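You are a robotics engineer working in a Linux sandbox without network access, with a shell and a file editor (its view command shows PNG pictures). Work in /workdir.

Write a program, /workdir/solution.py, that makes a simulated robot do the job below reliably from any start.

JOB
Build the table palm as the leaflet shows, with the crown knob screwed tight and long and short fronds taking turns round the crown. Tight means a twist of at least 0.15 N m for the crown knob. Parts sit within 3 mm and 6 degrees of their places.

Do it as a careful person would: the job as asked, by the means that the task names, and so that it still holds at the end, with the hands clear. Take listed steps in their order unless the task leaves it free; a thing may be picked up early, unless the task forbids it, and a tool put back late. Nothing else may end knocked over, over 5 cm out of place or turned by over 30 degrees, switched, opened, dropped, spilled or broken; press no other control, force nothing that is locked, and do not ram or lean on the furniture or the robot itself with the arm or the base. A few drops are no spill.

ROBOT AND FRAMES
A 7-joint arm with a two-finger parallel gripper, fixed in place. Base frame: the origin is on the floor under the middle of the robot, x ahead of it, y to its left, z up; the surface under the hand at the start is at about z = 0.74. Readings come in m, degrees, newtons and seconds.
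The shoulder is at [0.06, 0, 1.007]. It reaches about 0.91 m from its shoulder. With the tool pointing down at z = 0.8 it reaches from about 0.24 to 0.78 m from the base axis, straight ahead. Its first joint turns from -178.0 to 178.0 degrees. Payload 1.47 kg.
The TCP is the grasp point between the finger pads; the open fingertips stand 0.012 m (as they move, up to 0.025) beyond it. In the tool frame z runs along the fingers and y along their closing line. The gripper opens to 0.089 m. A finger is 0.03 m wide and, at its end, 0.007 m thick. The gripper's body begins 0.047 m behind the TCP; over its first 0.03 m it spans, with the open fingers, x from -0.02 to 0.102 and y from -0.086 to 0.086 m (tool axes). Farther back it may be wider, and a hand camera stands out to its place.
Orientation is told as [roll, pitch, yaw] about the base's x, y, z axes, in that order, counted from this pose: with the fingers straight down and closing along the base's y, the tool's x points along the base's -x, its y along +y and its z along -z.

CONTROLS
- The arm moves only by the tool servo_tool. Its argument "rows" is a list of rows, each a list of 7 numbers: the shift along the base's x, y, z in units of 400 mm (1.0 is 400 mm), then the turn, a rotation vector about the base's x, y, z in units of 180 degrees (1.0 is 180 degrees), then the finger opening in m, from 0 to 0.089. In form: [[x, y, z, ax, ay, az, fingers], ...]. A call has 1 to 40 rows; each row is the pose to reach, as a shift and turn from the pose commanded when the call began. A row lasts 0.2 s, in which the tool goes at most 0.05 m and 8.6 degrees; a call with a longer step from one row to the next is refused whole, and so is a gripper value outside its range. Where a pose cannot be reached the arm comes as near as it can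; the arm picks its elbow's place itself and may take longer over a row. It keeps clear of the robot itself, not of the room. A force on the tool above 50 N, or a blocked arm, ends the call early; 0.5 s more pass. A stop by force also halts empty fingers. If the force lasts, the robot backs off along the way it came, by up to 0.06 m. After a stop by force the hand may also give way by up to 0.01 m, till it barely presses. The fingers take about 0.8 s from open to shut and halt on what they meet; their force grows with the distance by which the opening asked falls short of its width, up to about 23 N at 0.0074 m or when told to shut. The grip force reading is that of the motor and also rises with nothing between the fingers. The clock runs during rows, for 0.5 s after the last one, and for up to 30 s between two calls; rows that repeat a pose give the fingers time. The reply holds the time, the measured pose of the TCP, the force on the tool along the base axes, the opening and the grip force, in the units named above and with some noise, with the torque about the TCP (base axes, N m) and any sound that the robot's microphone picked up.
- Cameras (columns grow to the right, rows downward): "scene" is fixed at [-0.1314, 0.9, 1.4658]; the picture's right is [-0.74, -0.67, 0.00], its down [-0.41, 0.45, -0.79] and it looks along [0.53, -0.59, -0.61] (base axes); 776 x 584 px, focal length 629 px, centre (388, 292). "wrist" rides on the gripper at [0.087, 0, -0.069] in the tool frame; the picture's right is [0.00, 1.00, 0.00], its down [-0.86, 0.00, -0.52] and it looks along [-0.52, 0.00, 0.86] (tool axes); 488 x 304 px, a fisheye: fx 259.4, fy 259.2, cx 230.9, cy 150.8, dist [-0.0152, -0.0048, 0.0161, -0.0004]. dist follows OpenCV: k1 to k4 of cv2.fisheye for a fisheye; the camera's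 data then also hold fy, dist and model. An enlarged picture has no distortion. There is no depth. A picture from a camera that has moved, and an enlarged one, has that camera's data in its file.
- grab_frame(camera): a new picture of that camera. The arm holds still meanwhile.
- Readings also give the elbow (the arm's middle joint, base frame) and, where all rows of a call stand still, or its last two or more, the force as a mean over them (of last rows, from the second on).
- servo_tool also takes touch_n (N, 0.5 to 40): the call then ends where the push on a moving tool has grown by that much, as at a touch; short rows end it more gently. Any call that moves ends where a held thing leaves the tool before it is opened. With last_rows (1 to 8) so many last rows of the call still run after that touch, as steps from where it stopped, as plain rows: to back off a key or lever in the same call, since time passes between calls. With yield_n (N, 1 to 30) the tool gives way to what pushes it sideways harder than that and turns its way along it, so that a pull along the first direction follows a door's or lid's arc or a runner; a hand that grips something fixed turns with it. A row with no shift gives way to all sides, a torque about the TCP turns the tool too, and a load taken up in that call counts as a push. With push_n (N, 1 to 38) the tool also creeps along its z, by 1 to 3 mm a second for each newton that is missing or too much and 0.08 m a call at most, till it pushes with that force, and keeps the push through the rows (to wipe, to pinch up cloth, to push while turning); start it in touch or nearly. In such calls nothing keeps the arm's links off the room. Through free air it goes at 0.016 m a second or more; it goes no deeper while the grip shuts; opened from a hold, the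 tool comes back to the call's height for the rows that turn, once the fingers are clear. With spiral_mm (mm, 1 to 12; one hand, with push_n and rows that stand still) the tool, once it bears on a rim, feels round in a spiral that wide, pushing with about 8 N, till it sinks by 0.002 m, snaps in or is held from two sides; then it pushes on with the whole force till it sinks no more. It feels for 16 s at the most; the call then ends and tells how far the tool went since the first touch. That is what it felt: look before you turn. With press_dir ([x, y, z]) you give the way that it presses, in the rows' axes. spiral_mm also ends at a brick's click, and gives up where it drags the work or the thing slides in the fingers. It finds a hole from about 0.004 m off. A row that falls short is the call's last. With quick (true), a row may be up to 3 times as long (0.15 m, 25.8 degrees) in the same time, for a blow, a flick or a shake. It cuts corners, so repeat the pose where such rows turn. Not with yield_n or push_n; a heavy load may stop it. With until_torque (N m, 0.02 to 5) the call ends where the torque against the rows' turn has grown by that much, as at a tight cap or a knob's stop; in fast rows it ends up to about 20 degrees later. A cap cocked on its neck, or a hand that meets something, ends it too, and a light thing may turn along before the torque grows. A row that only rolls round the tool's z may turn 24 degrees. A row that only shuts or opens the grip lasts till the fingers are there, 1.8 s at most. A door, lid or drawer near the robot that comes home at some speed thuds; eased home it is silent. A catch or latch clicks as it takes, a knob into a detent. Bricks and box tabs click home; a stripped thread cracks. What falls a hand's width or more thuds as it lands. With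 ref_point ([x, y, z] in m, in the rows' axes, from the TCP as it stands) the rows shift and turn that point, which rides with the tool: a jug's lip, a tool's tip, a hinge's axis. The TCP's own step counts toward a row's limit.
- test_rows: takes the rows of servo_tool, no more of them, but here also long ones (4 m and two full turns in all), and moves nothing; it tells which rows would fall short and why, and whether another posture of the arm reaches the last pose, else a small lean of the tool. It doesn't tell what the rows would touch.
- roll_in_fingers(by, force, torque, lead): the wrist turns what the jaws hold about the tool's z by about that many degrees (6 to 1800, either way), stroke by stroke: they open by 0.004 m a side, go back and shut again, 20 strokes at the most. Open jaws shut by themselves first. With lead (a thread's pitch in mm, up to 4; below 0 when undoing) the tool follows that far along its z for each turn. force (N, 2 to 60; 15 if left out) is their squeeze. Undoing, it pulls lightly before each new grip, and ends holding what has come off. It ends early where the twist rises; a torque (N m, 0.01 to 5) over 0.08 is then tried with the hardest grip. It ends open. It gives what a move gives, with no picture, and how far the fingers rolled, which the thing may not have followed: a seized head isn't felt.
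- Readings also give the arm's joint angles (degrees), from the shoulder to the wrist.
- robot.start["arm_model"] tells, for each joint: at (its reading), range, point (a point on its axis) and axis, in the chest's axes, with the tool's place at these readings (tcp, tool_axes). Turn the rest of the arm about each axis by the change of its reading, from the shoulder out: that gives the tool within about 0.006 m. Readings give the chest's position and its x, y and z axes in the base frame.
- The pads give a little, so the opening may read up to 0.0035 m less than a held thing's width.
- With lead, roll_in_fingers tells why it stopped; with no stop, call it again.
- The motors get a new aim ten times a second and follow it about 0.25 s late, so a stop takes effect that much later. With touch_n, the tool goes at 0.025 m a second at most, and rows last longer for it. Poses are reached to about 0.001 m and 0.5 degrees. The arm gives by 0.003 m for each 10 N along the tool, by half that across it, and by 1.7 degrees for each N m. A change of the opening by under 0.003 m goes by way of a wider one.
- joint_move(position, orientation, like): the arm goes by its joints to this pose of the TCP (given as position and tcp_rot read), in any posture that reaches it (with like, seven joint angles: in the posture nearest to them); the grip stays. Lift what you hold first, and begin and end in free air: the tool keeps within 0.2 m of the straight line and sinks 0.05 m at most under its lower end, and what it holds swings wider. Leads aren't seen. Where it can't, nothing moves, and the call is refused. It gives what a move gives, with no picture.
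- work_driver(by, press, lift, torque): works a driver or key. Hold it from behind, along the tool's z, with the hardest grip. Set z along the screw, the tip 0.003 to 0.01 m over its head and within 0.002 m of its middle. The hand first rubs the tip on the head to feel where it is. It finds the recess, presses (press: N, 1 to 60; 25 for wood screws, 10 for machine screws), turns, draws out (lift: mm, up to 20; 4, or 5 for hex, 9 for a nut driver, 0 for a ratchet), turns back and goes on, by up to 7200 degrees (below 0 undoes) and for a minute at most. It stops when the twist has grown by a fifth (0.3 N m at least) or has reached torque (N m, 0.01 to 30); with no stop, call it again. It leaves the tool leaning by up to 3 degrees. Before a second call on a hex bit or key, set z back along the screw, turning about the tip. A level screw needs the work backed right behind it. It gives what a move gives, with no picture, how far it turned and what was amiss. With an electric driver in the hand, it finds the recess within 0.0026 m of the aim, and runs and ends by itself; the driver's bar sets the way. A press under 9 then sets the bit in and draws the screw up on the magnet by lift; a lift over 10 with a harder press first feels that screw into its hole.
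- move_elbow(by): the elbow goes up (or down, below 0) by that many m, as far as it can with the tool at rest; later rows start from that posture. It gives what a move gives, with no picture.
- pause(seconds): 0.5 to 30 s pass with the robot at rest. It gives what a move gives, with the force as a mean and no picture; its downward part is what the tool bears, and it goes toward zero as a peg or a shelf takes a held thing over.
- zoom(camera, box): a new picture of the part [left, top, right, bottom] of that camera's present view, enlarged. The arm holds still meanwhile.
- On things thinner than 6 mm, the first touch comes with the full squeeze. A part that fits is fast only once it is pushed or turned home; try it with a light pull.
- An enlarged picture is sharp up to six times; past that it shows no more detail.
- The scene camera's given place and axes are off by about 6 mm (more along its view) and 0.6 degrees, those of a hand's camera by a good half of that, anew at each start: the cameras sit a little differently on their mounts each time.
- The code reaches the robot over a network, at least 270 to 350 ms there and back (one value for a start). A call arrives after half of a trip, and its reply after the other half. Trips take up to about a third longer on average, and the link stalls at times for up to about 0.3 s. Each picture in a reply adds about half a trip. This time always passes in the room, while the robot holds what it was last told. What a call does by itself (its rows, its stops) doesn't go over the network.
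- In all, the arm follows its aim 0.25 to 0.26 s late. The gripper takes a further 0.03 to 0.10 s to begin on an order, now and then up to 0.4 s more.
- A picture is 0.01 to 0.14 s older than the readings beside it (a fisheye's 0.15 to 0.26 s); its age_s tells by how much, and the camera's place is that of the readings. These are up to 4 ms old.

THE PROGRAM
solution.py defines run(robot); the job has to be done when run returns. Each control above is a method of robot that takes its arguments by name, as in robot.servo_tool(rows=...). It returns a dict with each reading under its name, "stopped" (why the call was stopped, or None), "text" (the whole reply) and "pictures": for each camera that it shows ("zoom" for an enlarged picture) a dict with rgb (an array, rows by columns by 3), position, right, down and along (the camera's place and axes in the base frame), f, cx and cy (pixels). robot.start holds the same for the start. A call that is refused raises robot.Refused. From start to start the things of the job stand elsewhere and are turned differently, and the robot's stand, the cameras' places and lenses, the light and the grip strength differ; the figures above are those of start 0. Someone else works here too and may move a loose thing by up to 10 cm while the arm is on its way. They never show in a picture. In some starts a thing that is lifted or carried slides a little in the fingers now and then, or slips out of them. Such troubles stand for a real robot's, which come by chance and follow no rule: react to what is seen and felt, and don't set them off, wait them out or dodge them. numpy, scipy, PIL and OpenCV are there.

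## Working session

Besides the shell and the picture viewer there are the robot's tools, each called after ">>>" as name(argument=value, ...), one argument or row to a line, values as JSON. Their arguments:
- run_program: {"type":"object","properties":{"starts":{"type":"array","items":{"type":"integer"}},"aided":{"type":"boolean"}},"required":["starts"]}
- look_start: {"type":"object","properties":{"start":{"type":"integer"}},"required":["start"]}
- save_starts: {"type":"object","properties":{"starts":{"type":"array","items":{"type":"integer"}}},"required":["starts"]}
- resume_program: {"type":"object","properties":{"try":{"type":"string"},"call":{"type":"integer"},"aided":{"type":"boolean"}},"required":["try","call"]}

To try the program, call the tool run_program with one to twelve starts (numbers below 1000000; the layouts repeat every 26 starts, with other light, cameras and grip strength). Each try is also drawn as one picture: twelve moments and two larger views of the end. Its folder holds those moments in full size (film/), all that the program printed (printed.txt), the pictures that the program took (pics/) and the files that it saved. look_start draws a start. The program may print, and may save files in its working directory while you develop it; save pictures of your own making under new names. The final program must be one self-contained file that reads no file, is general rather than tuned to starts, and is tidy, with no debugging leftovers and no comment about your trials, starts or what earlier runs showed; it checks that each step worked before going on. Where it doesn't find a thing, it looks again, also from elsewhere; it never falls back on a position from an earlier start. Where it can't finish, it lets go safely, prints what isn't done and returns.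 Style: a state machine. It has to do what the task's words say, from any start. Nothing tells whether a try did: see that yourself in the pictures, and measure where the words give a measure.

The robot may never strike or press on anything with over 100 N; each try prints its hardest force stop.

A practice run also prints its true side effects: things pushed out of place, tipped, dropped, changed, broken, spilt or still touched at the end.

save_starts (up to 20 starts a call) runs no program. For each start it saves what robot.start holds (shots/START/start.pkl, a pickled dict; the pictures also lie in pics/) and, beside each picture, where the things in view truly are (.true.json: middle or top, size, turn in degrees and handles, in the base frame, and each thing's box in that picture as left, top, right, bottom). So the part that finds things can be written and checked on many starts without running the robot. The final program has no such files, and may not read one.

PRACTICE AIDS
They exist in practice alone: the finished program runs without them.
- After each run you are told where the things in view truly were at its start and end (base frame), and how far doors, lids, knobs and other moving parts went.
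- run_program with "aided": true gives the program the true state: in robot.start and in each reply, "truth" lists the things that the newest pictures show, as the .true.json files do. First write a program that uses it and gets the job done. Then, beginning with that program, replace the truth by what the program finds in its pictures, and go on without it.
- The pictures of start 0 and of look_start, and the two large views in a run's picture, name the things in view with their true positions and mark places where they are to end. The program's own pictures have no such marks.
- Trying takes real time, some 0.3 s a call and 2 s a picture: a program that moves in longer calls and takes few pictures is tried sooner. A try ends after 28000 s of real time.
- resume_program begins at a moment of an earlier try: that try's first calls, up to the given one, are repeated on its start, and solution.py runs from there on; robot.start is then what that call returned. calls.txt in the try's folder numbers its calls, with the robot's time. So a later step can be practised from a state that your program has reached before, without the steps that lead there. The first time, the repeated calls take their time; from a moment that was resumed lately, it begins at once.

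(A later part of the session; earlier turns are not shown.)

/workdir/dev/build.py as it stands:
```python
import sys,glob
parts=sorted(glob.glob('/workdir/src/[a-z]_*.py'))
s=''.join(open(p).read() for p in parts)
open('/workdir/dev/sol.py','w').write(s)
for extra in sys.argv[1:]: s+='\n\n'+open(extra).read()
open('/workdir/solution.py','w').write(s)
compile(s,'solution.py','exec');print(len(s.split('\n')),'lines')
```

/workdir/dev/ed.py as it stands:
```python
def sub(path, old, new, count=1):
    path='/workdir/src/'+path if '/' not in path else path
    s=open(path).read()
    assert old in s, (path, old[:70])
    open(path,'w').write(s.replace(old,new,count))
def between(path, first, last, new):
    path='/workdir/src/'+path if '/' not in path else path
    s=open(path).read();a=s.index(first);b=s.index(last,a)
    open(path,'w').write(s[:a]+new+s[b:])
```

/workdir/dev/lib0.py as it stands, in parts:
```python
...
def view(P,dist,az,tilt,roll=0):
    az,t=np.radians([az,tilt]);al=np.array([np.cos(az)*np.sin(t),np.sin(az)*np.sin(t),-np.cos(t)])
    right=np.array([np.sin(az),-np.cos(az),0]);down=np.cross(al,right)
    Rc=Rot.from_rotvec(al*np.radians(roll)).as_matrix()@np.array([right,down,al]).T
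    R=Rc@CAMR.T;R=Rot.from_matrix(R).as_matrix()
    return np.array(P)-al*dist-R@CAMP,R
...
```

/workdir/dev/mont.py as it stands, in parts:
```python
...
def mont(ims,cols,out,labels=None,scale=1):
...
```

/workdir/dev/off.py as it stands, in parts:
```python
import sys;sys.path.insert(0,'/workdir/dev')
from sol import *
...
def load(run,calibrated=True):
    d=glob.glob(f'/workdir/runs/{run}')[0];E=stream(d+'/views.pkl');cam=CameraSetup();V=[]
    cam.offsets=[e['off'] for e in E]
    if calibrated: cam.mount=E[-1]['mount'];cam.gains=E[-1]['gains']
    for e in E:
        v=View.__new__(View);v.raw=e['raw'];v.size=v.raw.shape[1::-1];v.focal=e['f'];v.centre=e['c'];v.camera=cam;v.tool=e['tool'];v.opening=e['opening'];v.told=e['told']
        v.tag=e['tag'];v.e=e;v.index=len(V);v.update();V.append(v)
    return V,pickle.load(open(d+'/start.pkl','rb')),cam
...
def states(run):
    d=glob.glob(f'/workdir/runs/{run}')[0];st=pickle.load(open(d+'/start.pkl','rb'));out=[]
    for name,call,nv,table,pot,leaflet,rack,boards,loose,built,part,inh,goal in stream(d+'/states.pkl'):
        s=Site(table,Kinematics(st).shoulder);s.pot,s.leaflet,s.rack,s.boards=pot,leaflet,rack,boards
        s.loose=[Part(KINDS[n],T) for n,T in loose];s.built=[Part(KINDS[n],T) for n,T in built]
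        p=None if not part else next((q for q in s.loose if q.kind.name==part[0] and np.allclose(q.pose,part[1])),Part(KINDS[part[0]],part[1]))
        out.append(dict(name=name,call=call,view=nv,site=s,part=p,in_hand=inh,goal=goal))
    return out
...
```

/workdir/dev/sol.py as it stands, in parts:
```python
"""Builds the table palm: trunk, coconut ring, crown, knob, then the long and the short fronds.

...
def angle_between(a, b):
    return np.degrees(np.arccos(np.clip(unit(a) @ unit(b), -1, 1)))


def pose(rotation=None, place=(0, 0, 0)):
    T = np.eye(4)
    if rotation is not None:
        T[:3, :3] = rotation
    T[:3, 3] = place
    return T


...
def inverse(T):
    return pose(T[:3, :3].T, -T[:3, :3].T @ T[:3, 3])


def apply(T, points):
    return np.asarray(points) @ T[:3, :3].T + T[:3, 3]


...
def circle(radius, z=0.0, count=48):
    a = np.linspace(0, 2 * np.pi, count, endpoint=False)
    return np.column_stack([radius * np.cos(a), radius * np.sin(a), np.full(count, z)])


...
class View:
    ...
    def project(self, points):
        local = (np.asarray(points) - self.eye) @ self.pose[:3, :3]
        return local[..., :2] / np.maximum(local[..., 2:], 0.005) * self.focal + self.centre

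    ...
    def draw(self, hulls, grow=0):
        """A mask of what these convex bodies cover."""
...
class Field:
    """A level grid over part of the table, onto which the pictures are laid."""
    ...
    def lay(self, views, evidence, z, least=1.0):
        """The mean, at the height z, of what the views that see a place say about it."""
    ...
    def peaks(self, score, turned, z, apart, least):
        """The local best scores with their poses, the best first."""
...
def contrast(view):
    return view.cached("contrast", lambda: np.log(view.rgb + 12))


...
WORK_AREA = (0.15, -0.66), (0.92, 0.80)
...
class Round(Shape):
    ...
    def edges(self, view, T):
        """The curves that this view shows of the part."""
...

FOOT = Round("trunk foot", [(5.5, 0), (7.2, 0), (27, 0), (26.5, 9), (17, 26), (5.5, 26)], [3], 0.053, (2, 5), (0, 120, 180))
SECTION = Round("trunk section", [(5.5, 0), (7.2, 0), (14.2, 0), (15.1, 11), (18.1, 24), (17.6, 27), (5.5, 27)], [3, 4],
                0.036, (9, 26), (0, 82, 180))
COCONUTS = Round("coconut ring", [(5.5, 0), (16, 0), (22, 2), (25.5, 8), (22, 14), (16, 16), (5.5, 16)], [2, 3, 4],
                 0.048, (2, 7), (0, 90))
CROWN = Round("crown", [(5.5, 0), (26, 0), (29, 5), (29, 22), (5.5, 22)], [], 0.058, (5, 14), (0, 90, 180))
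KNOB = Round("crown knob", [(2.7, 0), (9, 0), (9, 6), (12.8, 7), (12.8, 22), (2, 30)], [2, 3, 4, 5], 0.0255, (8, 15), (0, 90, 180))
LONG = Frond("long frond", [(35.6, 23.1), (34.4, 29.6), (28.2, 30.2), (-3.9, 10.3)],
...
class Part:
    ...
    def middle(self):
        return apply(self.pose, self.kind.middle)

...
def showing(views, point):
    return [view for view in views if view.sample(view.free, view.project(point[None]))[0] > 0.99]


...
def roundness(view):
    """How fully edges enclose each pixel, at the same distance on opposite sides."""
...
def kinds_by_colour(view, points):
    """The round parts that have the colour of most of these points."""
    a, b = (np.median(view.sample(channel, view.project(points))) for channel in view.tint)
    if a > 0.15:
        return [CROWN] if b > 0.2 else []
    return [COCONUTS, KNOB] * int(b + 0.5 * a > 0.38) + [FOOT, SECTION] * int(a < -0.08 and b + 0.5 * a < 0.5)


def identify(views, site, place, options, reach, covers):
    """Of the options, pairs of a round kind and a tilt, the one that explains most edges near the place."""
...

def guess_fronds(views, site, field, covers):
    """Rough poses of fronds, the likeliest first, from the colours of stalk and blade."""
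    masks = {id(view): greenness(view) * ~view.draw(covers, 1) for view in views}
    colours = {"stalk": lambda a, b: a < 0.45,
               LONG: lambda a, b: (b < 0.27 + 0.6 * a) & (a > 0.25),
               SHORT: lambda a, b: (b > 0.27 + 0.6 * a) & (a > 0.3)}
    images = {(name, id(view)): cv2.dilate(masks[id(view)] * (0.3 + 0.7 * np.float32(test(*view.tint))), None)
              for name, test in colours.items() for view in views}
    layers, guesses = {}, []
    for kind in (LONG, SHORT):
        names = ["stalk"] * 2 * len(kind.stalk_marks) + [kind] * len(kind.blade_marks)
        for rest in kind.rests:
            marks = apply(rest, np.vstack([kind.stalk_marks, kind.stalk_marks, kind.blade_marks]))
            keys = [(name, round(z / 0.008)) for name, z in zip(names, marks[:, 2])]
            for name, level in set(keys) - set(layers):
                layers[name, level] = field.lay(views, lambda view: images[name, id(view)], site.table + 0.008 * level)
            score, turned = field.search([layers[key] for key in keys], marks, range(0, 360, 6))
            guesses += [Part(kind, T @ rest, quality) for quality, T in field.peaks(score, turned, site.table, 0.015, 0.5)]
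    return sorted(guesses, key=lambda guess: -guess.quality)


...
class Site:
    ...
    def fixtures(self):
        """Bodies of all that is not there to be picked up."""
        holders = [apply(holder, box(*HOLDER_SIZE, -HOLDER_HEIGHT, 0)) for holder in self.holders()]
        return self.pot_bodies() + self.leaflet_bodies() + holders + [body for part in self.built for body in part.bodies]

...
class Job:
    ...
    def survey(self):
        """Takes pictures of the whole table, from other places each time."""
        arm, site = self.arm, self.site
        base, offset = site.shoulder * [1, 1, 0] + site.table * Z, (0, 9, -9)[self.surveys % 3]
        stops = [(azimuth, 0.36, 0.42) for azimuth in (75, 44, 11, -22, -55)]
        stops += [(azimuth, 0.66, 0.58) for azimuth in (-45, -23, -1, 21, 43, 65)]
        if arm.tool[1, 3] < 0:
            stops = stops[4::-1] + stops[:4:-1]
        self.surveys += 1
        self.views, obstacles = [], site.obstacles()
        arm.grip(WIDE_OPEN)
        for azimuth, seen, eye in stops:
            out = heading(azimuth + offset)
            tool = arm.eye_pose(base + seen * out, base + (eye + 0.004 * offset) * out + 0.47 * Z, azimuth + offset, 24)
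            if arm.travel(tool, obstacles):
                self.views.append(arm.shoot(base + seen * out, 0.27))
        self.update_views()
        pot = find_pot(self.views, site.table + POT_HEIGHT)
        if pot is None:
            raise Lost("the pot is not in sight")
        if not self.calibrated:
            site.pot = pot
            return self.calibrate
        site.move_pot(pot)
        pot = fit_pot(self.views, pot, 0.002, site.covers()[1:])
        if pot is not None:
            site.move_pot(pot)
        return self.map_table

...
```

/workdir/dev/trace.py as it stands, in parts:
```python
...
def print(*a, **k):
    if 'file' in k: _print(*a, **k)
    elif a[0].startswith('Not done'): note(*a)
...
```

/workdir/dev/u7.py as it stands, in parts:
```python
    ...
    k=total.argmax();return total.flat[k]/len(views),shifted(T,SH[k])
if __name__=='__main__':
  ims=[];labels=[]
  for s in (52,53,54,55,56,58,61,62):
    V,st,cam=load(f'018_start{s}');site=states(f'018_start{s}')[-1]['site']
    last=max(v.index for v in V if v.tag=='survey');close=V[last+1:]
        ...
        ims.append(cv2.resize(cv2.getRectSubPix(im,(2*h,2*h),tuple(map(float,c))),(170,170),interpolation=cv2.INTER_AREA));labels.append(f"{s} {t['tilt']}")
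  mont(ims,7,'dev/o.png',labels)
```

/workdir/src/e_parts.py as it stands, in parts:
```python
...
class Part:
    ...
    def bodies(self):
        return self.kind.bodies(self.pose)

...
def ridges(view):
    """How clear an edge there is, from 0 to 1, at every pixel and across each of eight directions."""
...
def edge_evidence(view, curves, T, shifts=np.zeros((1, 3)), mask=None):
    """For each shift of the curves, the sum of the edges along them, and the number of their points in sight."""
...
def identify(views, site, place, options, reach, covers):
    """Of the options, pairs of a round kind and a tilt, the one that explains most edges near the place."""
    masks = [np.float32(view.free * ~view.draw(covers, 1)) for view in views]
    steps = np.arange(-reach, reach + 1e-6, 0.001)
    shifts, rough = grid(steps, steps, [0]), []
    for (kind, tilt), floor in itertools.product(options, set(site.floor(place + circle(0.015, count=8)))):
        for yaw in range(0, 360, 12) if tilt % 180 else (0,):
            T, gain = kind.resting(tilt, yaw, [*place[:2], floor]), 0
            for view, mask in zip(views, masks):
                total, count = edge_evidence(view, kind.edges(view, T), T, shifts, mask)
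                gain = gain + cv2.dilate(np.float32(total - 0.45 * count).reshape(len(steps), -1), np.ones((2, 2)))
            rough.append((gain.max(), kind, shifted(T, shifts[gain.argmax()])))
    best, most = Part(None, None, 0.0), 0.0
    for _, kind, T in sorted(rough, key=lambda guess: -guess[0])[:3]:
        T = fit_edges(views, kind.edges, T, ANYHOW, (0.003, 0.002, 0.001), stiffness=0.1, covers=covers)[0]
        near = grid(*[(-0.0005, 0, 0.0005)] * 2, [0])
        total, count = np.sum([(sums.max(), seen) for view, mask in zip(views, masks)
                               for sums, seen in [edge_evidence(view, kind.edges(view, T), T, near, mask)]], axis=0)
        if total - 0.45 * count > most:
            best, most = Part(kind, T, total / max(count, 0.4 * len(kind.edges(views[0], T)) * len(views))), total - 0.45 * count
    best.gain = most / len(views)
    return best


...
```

```bash
cd /workdir; export OMP_NUM_THREADS=1 PYTHONPATH=dev; python - <<'E'
from ed import *
sub('src/e_parts.py','def guess_fronds(','''def find_rounds(views, site, field):
    """The round parts that lie on the table, whichever way up."""
    covers, level, parts = site.fixtures(), site.table + 0.018, []
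    score = field.lay(views, lambda view: roundness(view) * ~view.draw(covers), level)
    for _, T in field.peaks(score, None, level, 0.016, 0.85)[:70]:
        place = T[:3, 3]
        if any(np.linalg.norm((part.middle - place)[:2]) < 0.45 * part.kind.width + 0.005 for part in parts):
            continue
        seeing = sorted(showing(views, place), key=lambda view: np.linalg.norm(view.eye - place))[:3]
        kinds = {kind for view in seeing for kind in kinds_by_colour(view, place + circle(0.009, count=16))}
        options = [(kind, tilt) for kind in (FOOT, SECTION, COCONUTS, CROWN, KNOB) if kind in kinds for tilt in kind.tilts]
        part = identify(seeing, site, place, options, 0.012, covers)
        DEBUG.append((part, place, _))
        if part.quality > 0.72:
            parts.append(part)
    return parts


DEBUG = []


def guess_fronds(''')
E
python dev/build.py
cat > dev/u8.py <<'E'
import sys;sys.path.insert(0,'/workdir/dev')
from off import *
import sol
def surveys(run):
    V,st,cam=load(run);S=states(run);out=[]
    for k,e in enumerate(S):
        if e['name']=='map_table':
            last=max(v.index for v in V[:e['view']] if v.tag=='survey');first=last
            while first>0 and V[first-1].tag=='survey' and last-first<10: first-=1
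            site=S[min(k+1,len(S)-1)]['site']
            truth={}
            for v in V[first:last+1]:
                for t in v.e['truth']: truth[t['name'],tuple(np.round(t['centre'],2))]=t
            out.append((V[first:last+1],site,list(truth.values()),e['call']))
    return out
NAMES={'trunk section':SECTION,'trunk foot':FOOT,'coconut ring':COCONUTS,'slotted crown':CROWN,'crown knob':KNOB}
def report(run,vs,site,truth,call):
    t0=time.time();sol.DEBUG.clear();parts=find_rounds(vs,site,Field(*WORK_AREA,0.002));res=[]
    T=[t for t in truth if t['name'] in NAMES and 0.7<t['centre'][2]<0.79 and np.linalg.norm(t['centre'][:2]-site.pot[:2,3])>0.01];used=[]
    for t in T:
        c=[p for p,_,_ in sol.DEBUG if p.kind and np.linalg.norm(p.middle-t['centre'])<0.015]
        p=max(c,key=lambda p:p.quality,default=None);used+=c
        if p is None: res.append(f"MISS {t['name'][-4:]}{t['tilt']} {np.round(t['centre'],2)}");continue
        tilt=angle_between(p.pose[:3,2],Z);bad=p.kind is not NAMES[t['name']] or min(abs(tilt-t['tilt']),abs(180-tilt-t['tilt']) if p.kind is COCONUTS else 99)>15
        res.append(f"{'BAD ' if bad else ''}{t['name'][-4:]}{t['tilt'] or ''}"+(f">{p.kind.name[-4:]}{tilt:.0f}" if bad else '')+f" {p.quality:.2f}/{p.gain:.0f}")
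    other=[f"{p.kind.name[-4:]}{angle_between(p.pose[:3,2],Z):.0f} {p.quality:.2f}/{p.gain:.0f}{np.round(p.middle[:2],2)}" for p,_,_ in sol.DEBUG if p.kind and p not in used and p.quality>0.62]
    print(run,call,f'{time.time()-t0:.0f}s n{len(sol.DEBUG)}',', '.join(res),'|',', '.join(other),flush=True)
if __name__=='__main__':
  for run in sys.argv[2:]:
    A=surveys(run)
    for s in (A if sys.argv[1]=='all' else [A[int(sys.argv[1])]]): report(run,*s)
E
(python dev/u8.py -1 018_start52 018_start53 018_start54 018_start55 > /tmp/a.txt &  python dev/u8.py -1 018_start56 018_start58 018_start61 018_start62 > /tmp/b.txt; wait); cat /tmp/a.txt /tmp/b.txt
```

```text
2318 linesTraceback (most recent call last):
  File "/workdir/dev/u8.py", line 2, in <module>
    from off import *
  File "/workdir/dev/off.py", line 2, in <module>
    from sol import *
  File "/workdir/dev/sol.py", line 8, in <module>
    import cv2
ModuleNotFoundError: No module named 'cv2'
Traceback (most recent call last):
  File "/workdir/dev/u8.py", line 2, in <module>
    from off import *
  File "/workdir/dev/off.py", line 2, in <module>
    from sol import *
  File "/workdir/dev/sol.py", line 8, in <module>
    import cv2
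ModuleNotFoundError: No module named 'cv2'
```

```bash
cd /workdir; echo $PYTHONPATH; export OMP_NUM_THREADS=1; (python dev/u8.py -1 018_start52 018_start53 018_start54 018_start55 > /tmp/a.txt &  python dev/u8.py -1 018_start56 018_start58 018_start61 018_start62 > /tmp/b.txt; wait); cat /tmp/a.txt /tmp/b.txt
```

```text
018_start52 311 75s n67 foot180 0.98/79, tion 0.93/61, BAD tion23>tion1 0.97/77, BAD tion81>foot120 0.84/72, tion 0.94/76, ring180 0.98/78, BAD rown>rown178 0.89/106 | tion88 0.92/58[ 0.33 -0.41], rown89 0.66/39[0.35 0.28], knob89 0.76/38[ 0.51 -0.67], rown90 0.79/72[0.35 0.02], rown90 0.72/51[ 0.32 -0.16], foot120 0.78/41[ 0.28 -0.09], rown90 0.69/48[ 0.34 -0.1 ], ring90 0.77/42[0.39 0.01], tion178 0.79/54[ 0.5  -0.14], foot119 0.81/63[0.22 0.8 ], rown178 0.67/52[0.46 0.53], foot119 0.77/38[ 0.28 -0.14], rown179 0.72/64[ 0.37 -0.11], rown179 0.70/57[ 0.37 -0.18], foot120 0.71/45[ 0.33 -0.07], foot120 0.74/51[ 0.34 -0.07], tion79 0.84/55[ 0.63 -0.46], ring90 0.72/35[ 0.39 -0.18], rown92 0.78/69[ 0.37 -0.18], ring90 0.82/53[0.46 0.45], rown87 0.68/48[0.45 0.51], rown91 0.75/62[ 0.39 -0.29], foot120 0.66/20[0.31 0.03], rown178 0.66/47[ 0.32 -0.03], foot118 0.63/25[ 0.19 -0.13], ring87 0.77/46[0.34 0.15], foot120 0.73/42[0.3  0.77], ring91 0.82/50[ 0.45 -0.32], tion83 0.75/39[0.18 0.26], rown92 0.65/25[0.31 0.03], foot117 0.74/47[0.37 0.8 ], foot120 0.77/38[ 0.28 -0.02], rown91 0.67/46[ 0.75 -0.41], tion85 0.81/48[ 0.41 -0.41], knob90 0.64/18[ 0.72 -0.53], foot120 0.67/34[ 0.18 -0.34], tion79 0.88/60[0.18 0.7 ], tion1 0.74/44[ 0.56 -0.44], foot114 0.63/31[ 0.58 -0.41]
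018_start53 407 79s n66 foot11 1.00/90, tion81 0.95/68, tion 0.93/72, tion81 0.95/60, tion 0.95/77, ring180 0.96/74, rown180 1.00/115 | knob177 0.89/50[0.54 0.35], rown90 0.76/65[ 0.58 -0.27], ring93 0.92/59[ 0.52 -0.27], foot119 0.67/40[ 0.25 -0.23], rown179 0.74/71[0.39 0.17], foot117 0.73/49[ 0.61 -0.46], foot118 0.67/40[ 0.6  -0.47], foot117 0.68/41[0.19 0.21], ring90 0.80/33[ 0.38 -0.17], tion78 0.88/61[ 0.22 -0.65], rown89 0.70/46[ 0.45 -0.22], rown90 0.70/54[ 0.42 -0.18], rown92 0.76/50[ 0.48 -0.18], tion179 0.73/44[ 0.6  -0.05], tion80 0.65/27[ 0.28 -0.35], rown92 0.74/52[ 0.47 -0.24], rown90 0.65/39[ 0.41 -0.12], tion76 0.68/30[ 0.28 -0.32], tion179 0.73/47[ 0.59 -0.19], foot119 0.71/35[ 0.39 -0.24], tion2 0.69/36[ 0.28 -0.38], rown89 0.65/32[ 0.51 -0.17], tion82 0.76/43[0.28 0.51], tion2 0.76/45[ 0.45 -0.12], tion82 0.73/39[0.28 0.54], rown90 0.70/50[ 0.56 -0.04], foot121 0.80/50[0.46 0.75], rown91 0.64/40[ 0.55 -0.11], foot123 0.68/33[0.72 0.73], foot120 0.64/29[ 0.53 -0.14], tion80 0.73/30[0.21 0.24], tion179 0.71/43[ 0.22 -0.24], foot120 0.73/46[0.28 0.59], foot122 0.78/46[0.58 0.75], foot118 0.83/67[ 0.37 -0.61], tion85 0.75/40[ 0.27 -0.19], foot119 0.62/31[ 0.34 -0.55], rown90 0.65/42[ 0.56 -0.09], rown90 0.66/35[ 0.54 -0.17], foot118 0.72/49[0.27 0.19], foot122 0.80/49[0.36 0.75], foot123 0.87/60[0.26 0.76], tion0 0.76/24[ 0.37 -0.03]
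018_start54 333 72s n59 BAD foot59>tion78 0.91/42, tion180 0.98/82, BAD tion81>tion2 0.88/66, MISS tion81 [0.69 0.24 0.76], tion180 0.97/88, BAD ring>foot179 0.94/79, rown180 1.00/136 | knob178 0.93/55[0.33 0.1 ], rown91 0.75/63[ 0.35 -0.1 ], rown90 0.68/49[ 0.36 -0.18], rown177 0.69/52[ 0.38 -0.09], rown90 0.75/64[0.56 0.3 ], rown179 0.63/30[ 0.32 -0.3 ], foot121 0.93/85[0.24 0.7 ], foot119 0.75/54[ 0.33 -0.18], foot120 0.70/34[ 0.31 -0.21], rown90 0.76/66[ 0.35 -0.23], rown93 0.82/75[ 0.31 -0.33], tion79 0.75/35[0.19 0.73], ring90 0.77/28[ 0.3  -0.08], foot121 0.89/78[0.52 0.7 ], foot120 0.89/42[0.36 0.7 ], foot121 0.92/85[0.29 0.7 ], foot118 0.73/50[ 0.54 -0.52], tion2 0.83/40[ 0.29 -0.3 ], foot120 0.92/84[0.44 0.7 ], ring87 0.73/38[ 0.51 -0.17], foot114 0.78/59[0.19 0.19], rown91 0.64/41[ 0.37 -0.08], rown90 0.76/44[ 0.39 -0.23], tion81 0.70/32[ 0.31 -0.12], ring89 0.84/50[ 0.41 -0.03], rown90 0.73/52[ 0.47 -0.17], rown91 0.71/43[ 0.5  -0.25], ring91 0.73/38[ 0.47 -0.23], foot120 0.65/36[ 0.35 -0.13], tion179 0.71/42[ 0.18 -0.2 ], foot118 0.83/68[ 0.34 -0.63], ring92 0.82/52[ 0.33 -0.38], ring88 0.63/25[ 0.58 -0.65], tion3 0.75/45[ 0.19 -0.23], knob90 0.73/28[ 0.87 -0.51], tion80 0.80/47[0.19 0.23], rown90 0.68/48[0.39 0.04], foot116 0.83/67[0.18 0.51], tion87 0.63/22[ 0.56 -0.03]
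018_start55 317 62s n62 foot 1.00/90, tion180 0.92/78, tion 0.99/81, tion81 0.95/65, ring90 0.97/59, BAD rown>rown178 0.93/109 | knob178 0.90/52[0.36 0.48], rown178 0.67/49[ 0.47 -0.18], foot120 0.73/39[ 0.76 -0.42], foot118 0.88/76[0.28 0.79], ring91 0.77/45[0.4  0.01], foot120 0.74/38[ 0.38 -0.1 ], tion80 0.84/54[ 0.67 -0.46], tion82 0.65/21[0.38 0.02], rown178 0.69/54[ 0.48 -0.19], foot120 0.68/27[ 0.4 -0.2], rown178 0.69/58[ 0.61 -0.18], rown91 0.69/36[ 0.4  -0.13], rown92 0.76/54[ 0.48 -0.13], tion82 0.82/46[ 0.45 -0.08], rown90 0.75/64[ 0.58 -0.14], rown90 0.64/41[0.42 0.03], rown92 0.84/71[ 0.44 -0.11], tion81 0.63/19[ 0.38 -0.03], rown92 0.73/51[0.46 0.  ], tion82 0.79/48[ 0.74 -0.49], rown91 0.70/40[ 0.39 -0.06], rown91 0.62/35[ 0.79 -0.5 ], rown91 0.72/57[ 0.8  -0.51], tion177 0.65/31[0.17 0.25], rown89 0.71/55[0.4 0.1], foot118 0.64/27[ 0.53 -0.19], rown91 0.68/47[ 0.44 -0.18], rown88 0.67/41[ 0.57 -0.16], tion179 0.69/38[0.59 0.  ], tion83 0.87/60[0.16 0.7 ], tion80 0.68/31[0.29 0.64], foot119 0.68/42[ 0.28 -0.3 ], rown93 0.74/62[ 0.58 -0.19], rown89 0.65/31[0.53 0.01], tion82 0.90/62[0.16 0.68], ring89 0.77/47[ 0.83 -0.53], tion81 0.86/51[ 0.26 -0.39], rown177 0.73/67[ 0.62 -0.18], foot119 0.84/70[ 0.49 -0.55], tion82 0.79/45[ 0.37 -0.41]
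018_start56 328 85s n66 foot 1.00/84, tion 0.97/75, tion81 0.94/65, tion81 0.95/61, tion81 0.95/64, ring180 0.97/67, rown90 0.96/99 | knob91 0.95/40[0.59 0.22], tion72 0.82/48[0.19 0.7 ], foot116 0.92/84[0.24 0.65], rown89 0.64/27[ 0.29 -0.33], foot116 0.91/82[0.47 0.65], tion72 0.91/51[0.19 0.73], foot119 0.70/28[ 0.39 -0.32], rown91 0.73/59[ 0.46 -0.44], ring91 0.73/20[ 0.28 -0.25], ring90 0.80/34[ 0.28 -0.33], rown179 0.73/66[ 0.36 -0.13], ring91 0.79/52[0.4  0.65], foot116 0.91/82[0.27 0.65], foot116 0.92/84[0.44 0.66], rown89 0.69/43[ 0.31 -0.13], tion178 0.66/35[ 0.5  -0.15], rown90 0.67/40[ 0.33 -0.28], rown91 0.71/54[ 0.34 -0.24], foot120 0.73/40[0.6  0.63], ring89 0.69/36[ 0.67 -0.55], ring92 0.77/44[ 0.72 -0.27], foot120 0.68/28[ 0.29 -0.11], foot118 0.72/39[ 0.42 -0.11], rown89 0.65/43[ 0.49 -0.2 ], foot115 0.74/52[0.19 0.21], rown91 0.67/45[ 0.52 -0.67], rown90 0.66/32[ 0.3  -0.12], rown179 0.63/33[ 0.37 -0.25], rown92 0.69/48[ 0.35 -0.31], ring90 0.83/50[ 0.41 -0.43], rown91 0.75/45[ 0.44 -0.2 ], foot116 0.94/87[0.37 0.66], rown178 0.64/47[ 0.46 -0.13], foot119 0.64/33[ 0.56 -0.64], foot116 0.91/83[0.31 0.66], rown90 0.73/52[ 0.66 -0.21], foot120 0.81/65[ 0.33 -0.66], foot118 0.69/43[ 0.47 -0.56], tion1 0.72/40[ 0.18 -0.22], foot115 0.84/69[ 0.22 -0.64], tion84 0.65/27[ 0.15 -0.19], foot121 0.65/36[ 0.47 -0.11], foot120 0.62/26[ 0.42 -0.17], foot116 0.75/47[0.53 0.65], tion83 0.73/37[0.17 0.25], foot121 0.68/41[ 0.51 -0.57]
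018_start58 392 88s n70 foot 1.00/85, tion 0.91/63, tion81 0.97/71, tion 0.95/69, tion 0.97/74, ring 0.94/74, BAD rown>rown179 0.94/122 | knob177 0.89/50[0.28 0.49], foot118 0.74/51[ 0.64 -0.39], ring87 0.72/39[0.29 0.  ], foot119 0.72/48[0.23 0.21], foot118 0.75/54[0.64 0.24], rown175 0.83/75[0.36 0.02], foot119 0.73/38[0.32 0.03], rown178 0.74/71[ 0.61 -0.14], knob89 0.77/25[ 0.36 -0.07], rown179 0.69/60[0.62 0.28], foot120 0.72/48[ 0.67 -0.36], foot120 0.64/35[0.6 0.6], rown90 0.72/50[ 0.67 -0.16], tion2 0.82/61[ 0.57 -0.09], ring90 0.75/43[0.68 0.21], rown92 0.72/58[ 0.41 -0.07], ring89 0.77/46[ 0.68 -0.17], rown178 0.63/45[0.56 0.06], rown90 0.74/63[0.62 0.2 ], foot124 0.65/36[0.22 0.07], rown179 0.67/51[ 0.43 -0.07], tion81 0.73/39[ 0.64 -0.42], tion83 0.65/28[ 0.66 -0.52], ring89 0.69/37[ 0.48 -0.66], tion80 0.80/47[ 0.16 -0.57], tion82 0.65/28[0.23 0.59], tion77 0.77/45[ 0.46 -0.59], rown90 0.65/29[0.5  0.05], rown92 0.64/28[ 0.51 -0.06], foot120 0.65/37[0.22 0.17], foot113 0.69/42[0.19 0.2 ], foot119 0.63/32[0.22 0.25], foot121 0.66/29[0.33 0.07], foot120 0.63/32[0.24 0.15], foot120 0.69/42[0.23 0.04], tion0 0.73/22[ 0.48 -0.14], rown90 0.73/56[0.52 0.05], rown88 0.65/42[0.31 0.28], foot118 0.75/54[ 0.23 -0.22], foot119 0.64/33[ 0.66 -0.47]
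018_start61 369 85s n68 foot119 0.88/78, tion81 0.97/70, tion81 0.91/60, tion 0.93/72, tion180 0.95/81, ring 0.97/77, rown90 0.96/109 | knob175 0.91/53[0.41 0.49], tion80 0.91/64[0.28 0.76], rown179 0.72/55[ 0.53 -0.2 ], rown178 0.75/71[0.56 0.18], rown90 0.68/49[ 0.56 -0.22], rown90 0.72/47[0.48 0.01], foot117 0.87/74[0.28 0.79], foot119 0.70/34[ 0.39 -0.09], rown91 0.77/58[ 0.48 -0.12], tion2 0.84/60[ 0.61 -0.01], ring90 0.77/48[ 0.6  -0.25], tion83 0.81/50[ 0.15 -0.27], foot121 0.80/63[ 0.65 -0.47], foot119 0.81/66[ 0.55 -0.62], rown88 0.74/62[ 0.59 -0.15], ring90 0.63/28[ 0.75 -0.44], rown92 0.85/73[ 0.45 -0.1 ], rown91 0.65/42[ 0.81 -0.41], rown91 0.66/39[0.43 0.02], foot118 0.70/34[ 0.74 -0.41], tion77 0.85/56[ 0.63 -0.49], foot116 0.64/34[0.29 0.63], ring90 0.73/29[0.55 0.02], tion80 0.77/45[ 0.73 -0.41], tion80 0.90/62[0.16 0.7 ], rown91 0.67/36[ 0.41 -0.05], tion78 0.72/38[ 0.72 -0.44], tion82 0.78/43[ 0.46 -0.07], ring91 0.73/26[0.4  0.03], tion84 0.74/38[ 0.28 -0.3 ], tion79 0.78/43[0.29 0.2 ], tion80 0.64/19[ 0.39 -0.02], tion81 0.76/43[ 0.29 -0.13], tion82 0.67/17[ 0.37 -0.16], tion81 0.90/63[0.16 0.67], tion81 0.77/45[ 0.27 -0.27], foot120 0.68/40[ 0.43 -0.12], rown92 0.64/41[ 0.59 -0.11], foot119 0.73/50[ 0.61 -0.49], foot118 0.68/41[ 0.26 -0.3 ], tion85 0.80/46[ 0.37 -0.41], rown86 0.72/49[0.45 0.03], rown90 0.65/31[0.58 0.16], tion83 0.74/29[ 0.56 -0.44], rown89 0.68/48[0.37 0.18]
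018_start62 327 55s n64 MISS foot180 [0.62 0.07 0.75], tion 0.97/77, tion81 0.96/60, tion180 0.93/77, tion 0.94/76, ring 0.97/76, rown172 1.00/115 | tion178 0.83/62[0.51 0.34], tion82 0.92/66[ 0.24 -0.4 ], tion79 0.93/68[ 0.24 -0.43], tion80 0.80/49[ 0.54 -0.46], foot121 0.72/49[ 0.47 -0.61], tion81 0.92/58[ 0.24 -0.37], tion80 0.77/45[ 0.49 -0.46], tion83 0.80/44[ 0.51 -0.45], foot119 0.66/37[ 0.39 -0.12], rown91 0.73/59[ 0.39 -0.15], rown89 0.69/40[ 0.36 -0.16], rown179 0.76/76[ 0.35 -0.36], rown90 0.64/28[ 0.44 -0.02], foot122 0.70/26[ 0.32 -0.13], foot120 0.78/46[0.6  0.75], ring92 0.82/51[ 0.41 -0.33], tion81 0.71/22[ 0.33 -0.02], rown89 0.70/41[ 0.35 -0.09], rown91 0.74/62[ 0.39 -0.03], tion179 0.76/51[ 0.55 -0.18], foot114 0.74/25[ 0.33 -0.06], rown91 0.78/49[ 0.42 -0.17], tion3 0.78/42[ 0.55 -0.1 ], foot123 0.62/31[0.35 0.75], rown88 0.68/49[ 0.41 -0.03], tion80 0.68/30[0.24 0.1 ], foot121 0.68/32[0.49 0.75], tion82 0.67/22[ 0.46 -0.22], foot178 0.64/36[0.24 0.02], foot122 0.74/52[0.54 0.75], rown93 0.65/34[ 0.5  -0.09], tion81 0.63/22[ 0.48 -0.12], foot119 0.65/36[ 0.23 -0.31], foot121 0.68/32[0.41 0.75], foot124 0.86/74[ 0.47 -0.57], foot122 0.66/29[0.34 0.75], rown90 0.72/50[ 0.51 -0.15], rown93 0.73/55[ 0.37 -0.07], tion83 0.89/62[0.14 0.68], rown91 0.67/46[0.33 0.08], foot119 0.63/30[0.2  0.12], tion81 0.71/32[ 0.23 -0.35]
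```

```bash
cd /workdir; export OMP_NUM_THREADS=1; cat > dev/u9.py <<'E'
import sys;sys.path.insert(0,'/workdir/dev')
from u8 import *
def crop(v,p,T=None,kind=None,r=0.045,n=150):
    im=(255*(v.raw/255)**0.7).astype(np.uint8)
    c=v.project(p);h=int(r*v.focal/np.linalg.norm(v.eye-p))
    im=cv2.resize(cv2.getRectSubPix(im,(2*h,2*h),tuple(map(float,c))),(n,n),interpolation=cv2.INTER_CUBIC)
    if T is not None:
        for q in (v.project(apply(T,kind.edges(v,T)[:,:3]))-c)*n/(2*h)+n/2: 
            if 0<=q.min() and q.max()<n-1: im[int(q[1]),int(q[0])]=(255,0,0)
    return im
def nearest(vs,p): return sorted(showing(vs,p),key=lambda v:np.linalg.norm(v.eye-p))
if __name__=='__main__':
  ims=[];lab=[]
  for s,places in ((56,[(0.24,0.65),(0.19,0.73)]),(62,[(0.24,-0.4),(0.62,0.07),(0.51,0.34)]),(54,[(0.69,0.24)]),(52,[(0.33,-0.41)]),(53,[(0.52,-0.27)])):
    vs,site,truth,call=surveys(f'018_start{s}')[-1]
    places+= [t['centre'][:2] for t in truth if t['name']=='slotted crown' or s==54 and t['name'] in NAMES][:7]
    for p in places:
        p=np.r_[p,0.757];v=nearest(vs,p);ims.append(crop(v[0],p));lab.append(f'{s} {p[0]:.2f} {p[1]:.2f} n{len(v)}')
  mont(ims,7,'dev/o.png',lab)
E
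python dev/u9.py
```

```text
(no output)
```

View /workdir/dev/o.png

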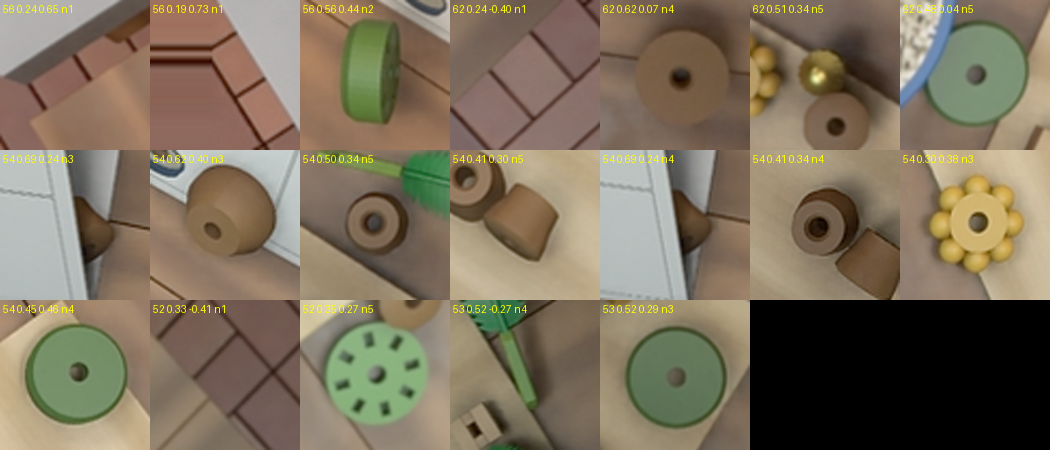

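```bash
cd /workdir; export OMP_NUM_THREADS=1; python - <<'E'
import sys;sys.path.insert(0,'dev')
from ed import *
sub('src/e_parts.py','steps = np.arange(-reach, reach + 1e-6, 0.001)','steps = np.linspace(-reach, reach, 15)')
sub('src/e_parts.py','edge_evidence(view, kind.edges(view, T), T, shifts, mask)\n                gain = gain + cv2.dilate(np.float32(total - 0.45 * count).reshape(len(steps), -1), np.ones((2, 2)))','edge_evidence(view, kind.edges(view, T)[::2], T, shifts, mask)\n                gain = gain + cv2.dilate(np.float32(total - 0.45 * count).reshape(len(steps), -1), np.ones((2, 2)))')
E
python dev/build.py; cat > dev/u10.py <<'E'
import sys;sys.path.insert(0,'/workdir/dev')
from u9 import *
def feats(v,part):
    k,T=part.kind,part.pose;m=np.uint8(v.draw(k.bodies(T)));px=v.focal/np.linalg.norm(v.eye-part.middle)/1000
    for q in v.project(apply(T,k.edges(v,T)[:,:3])): cv2.circle(m,tuple(int(x) for x in q.round()),int(round(2.2*px)),0,-1)
    for z in (0,k.height):
        if (apply(inverse(T),v.eye)[2]>z)==(z>0): m[v.draw([apply(T,circle(0.007,z))])]=0
    m=(m>0)&(v.free>0)
    if m.sum()<20: return None
    a,b=(c[m] for c in v.tint)
    return np.median(a),np.median(b),np.median(np.abs(a-np.median(a))),np.percentile(np.hypot(a-np.median(a),b-np.median(b)),85),ridges(v)[m].max(1).mean(),np.median(contrast(v)[...,1][m])
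rows=[]
for run in sys.argv[2:]:
    vs,site,truth,call=surveys(run)[-1 if run.startswith('018') else 0];t0=time.time();sol.DEBUG.clear();find_rounds(vs,site,Field(*WORK_AREA,0.002))
    T=[t for t in truth if t['name'] in NAMES and 0.7<t['centre'][2]<0.79]
    for p,place,q in sol.DEBUG:
        if p.kind is None or p.quality<0.6: continue
        t=next((t for t in T if np.linalg.norm(p.middle-t['centre'])<0.015),None)
        F=[f for f in (feats(v,p) for v in nearest(vs,place)[:3]) if f]
        if F: rows.append((run,p.kind.name,angle_between(p.pose[:3,2],Z),t and t['name'],t and t['tilt'],p.quality,q,len(F),*np.mean(F,0),*p.middle))
    print(run,round(time.time()-t0),len(T),sum(r[0]==run and r[3] is not None for r in rows),flush=True)
pickle.dump(rows,open(sys.argv[1],'wb'))
E
(python dev/u10.py /tmp/ra.pkl 018_start5{2,3,4,5} 017_start{26,27,28,29} > /tmp/a.txt &  python dev/u10.py /tmp/rb.pkl 018_start{56,58,61,62} 017_start{30,31,33,36} > /tmp/b.txt; wait); cat /tmp/a.txt /tmp/b.txt | tr '\n' ';'
cat > dev/u11.py <<'E'
import pickle,numpy as np,cv2
R=pickle.load(open('/tmp/ra.pkl','rb'))+pickle.load(open('/tmp/rb.pkl','rb'))
col={'trunk section':(0,0,255),'trunk foot':(255,0,255),'coconut ring':(0,160,255),'slotted crown':(0,160,0),'crown knob':(255,0,0),None:(150,150,150)}
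def plot(ix,iy,xr,yr,title):
    im=np.full((400,500,3),255,np.uint8)
    for r in sorted(R,key=lambda r:r[3] is not None):
        c=col[r[3]] if r[3] or r[1]!='crown knob' or r[5]<0.85 else (255,0,0)
        cv2.circle(im,(int((r[ix]-xr[0])/(xr[1]-xr[0])*500),400-int((r[iy]-yr[0])/(yr[1]-yr[0])*400)),3 if r[3] or r[5]>0.85 else 1,c,-1)
    cv2.putText(im,f'{title} x{xr} y{yr}',(5,15),0,0.5,(0,0,0));return im
cv2.imwrite('dev/o.png',np.vstack([np.hstack([plot(8,9,(-0.6,0.9),(-0.1,1.4),'a,b'),plot(5,12,(0.6,1),(0,1),'q,edge')]),np.hstack([plot(5,11,(0.6,1),(0,0.5),'q,spread'),plot(5,6,(0.6,1),(0.85,1),'q,round')])]))
E
python dev/u11.py
```

```text
2318 lines
018_start52 27 7 7;018_start53 26 7 7;018_start54 36 7 6;018_start55 31 6 6;017_start26 27 7 7;017_start27 36 7 7;017_start28 40 7 7;017_start29 48 7 7;018_start56 29 7 7;018_start58 29 7 7;018_start61 32 7 7;018_start62 30 7 6;017_start30 34 7 7;017_start31 37 7 7;Traceback (most recent call last):
  File "/workdir/dev/u10.py", line 14, in <module>
    vs,site,truth,call=surveys(run)[-1 if run.startswith('018') else 0];t0=time.time();sol.DEBUG.clear();find_rounds(vs,site,Field(*WORK_AREA,0.002))
                       ~~~~~~~~~~~~^^^^^^^^^^^^^^^^^^^^^^^^^^^^^^^^^^^^
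IndexError: list index out of range
Traceback (most recent call last):
  File "/workdir/dev/u11.py", line 2, in <module>
    R=pickle.load(open('/tmp/ra.pkl','rb'))+pickle.load(open('/tmp/rb.pkl','rb'))
                                                        ~~~~^^^^^^^^^^^^^^^^^^^^
FileNotFoundError: [Errno 2] No such file or directory: '/tmp/rb.pkl'
```

View /workdir/dev/o.png

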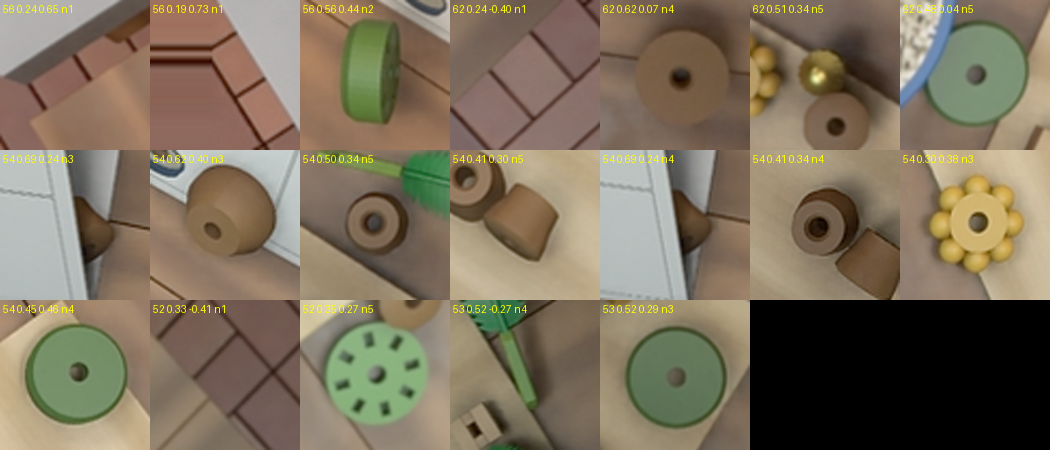

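```bash
cd /workdir; export OMP_NUM_THREADS=1; (python dev/u10.py /tmp/rb.pkl 018_start{56,58,61,62} 017_start30 > /tmp/b.txt & python dev/u10.py /tmp/rc.pkl 017_start{31,32,34,35,36} > /tmp/a.txt; wait); cat /tmp/a.txt /tmp/b.txt | tr '\n' ';'; sed -i "s#^R=.*#R=sum((pickle.load(open(f'/tmp/r{c}.pkl','rb')) for c in 'abc'),[])#" dev/u11.py; python dev/u11.py
```

```text
017_start31 43 7 7;017_start32 37 7 7;017_start34 41 7 7;017_start35 38 7 7;017_start36 43 7 7;018_start56 44 7 7;018_start58 44 7 7;018_start61 43 7 7;018_start62 33 7 6;017_start30 44 7 7;
```

View /workdir/dev/o.png

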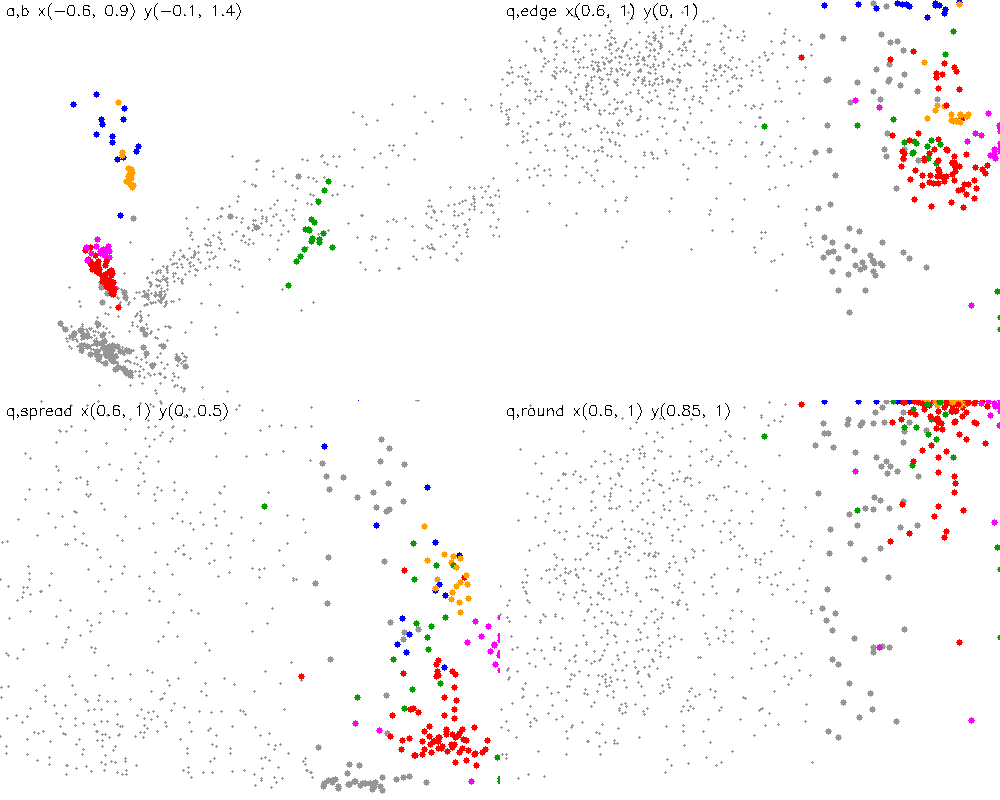

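```bash
cd /workdir; export OMP_NUM_THREADS=1; cat > dev/u12.py <<'E'
import sys;sys.path.insert(0,'/workdir/dev')
from u9 import *
ims=[];lab=[]
for s,p in ((53,(0.54,0.35)),(54,(0.33,0.1)),(55,(0.356,0.485)),(56,(0.59,0.22)),(58,(0.28,0.49)),(61,(0.41,0.49)),(62,(0.51,0.34))):
    vs,site,truth,call=surveys(f'018_start{s}')[-1];p=np.r_[p,0.757];v=nearest(vs,p)
    ims.append(crop(v[0],p,r=0.028));lab.append(f'{s}')
for s in (26,27,28,29,30,32,37):
    V,st,cam=load(f'017_start{s}');S=[e for e in states(f'017_start{s}') if e['name']=='inspect' and e['part'].kind is KNOB]
    e=S[-1];ims.append(crop(V[e['view']],e['part'].middle,r=0.028));lab.append(f'{s} close')
mont(ims,7,'dev/o.png',lab)
E
python dev/u12.py
```

```text
Traceback (most recent call last):
  File "/workdir/dev/u12.py", line 9, in <module>
    e=S[-1];ims.append(crop(V[e['view']],e['part'].middle,r=0.028));lab.append(f'{s} close')
      ~^^^^
IndexError: list index out of range
```

View /workdir/dev/o.png

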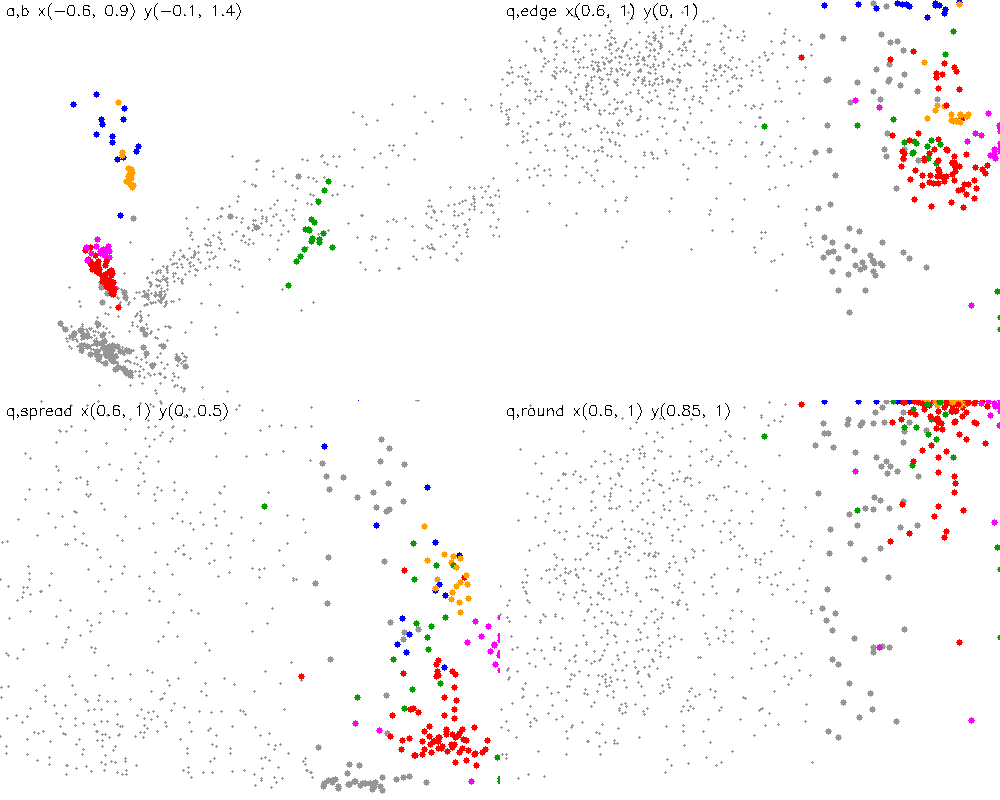

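```bash
cd /workdir; export OMP_NUM_THREADS=1; sed -i 's/^    e=S\[-1\];/    if not S: continue\n    e=S[-1];/; s/(26,27,28,29,30,32,37)/(26,27,28,29,30,31,32,37)/' dev/u12.py; python dev/u12.py && echo ok
```

```text
ok
```

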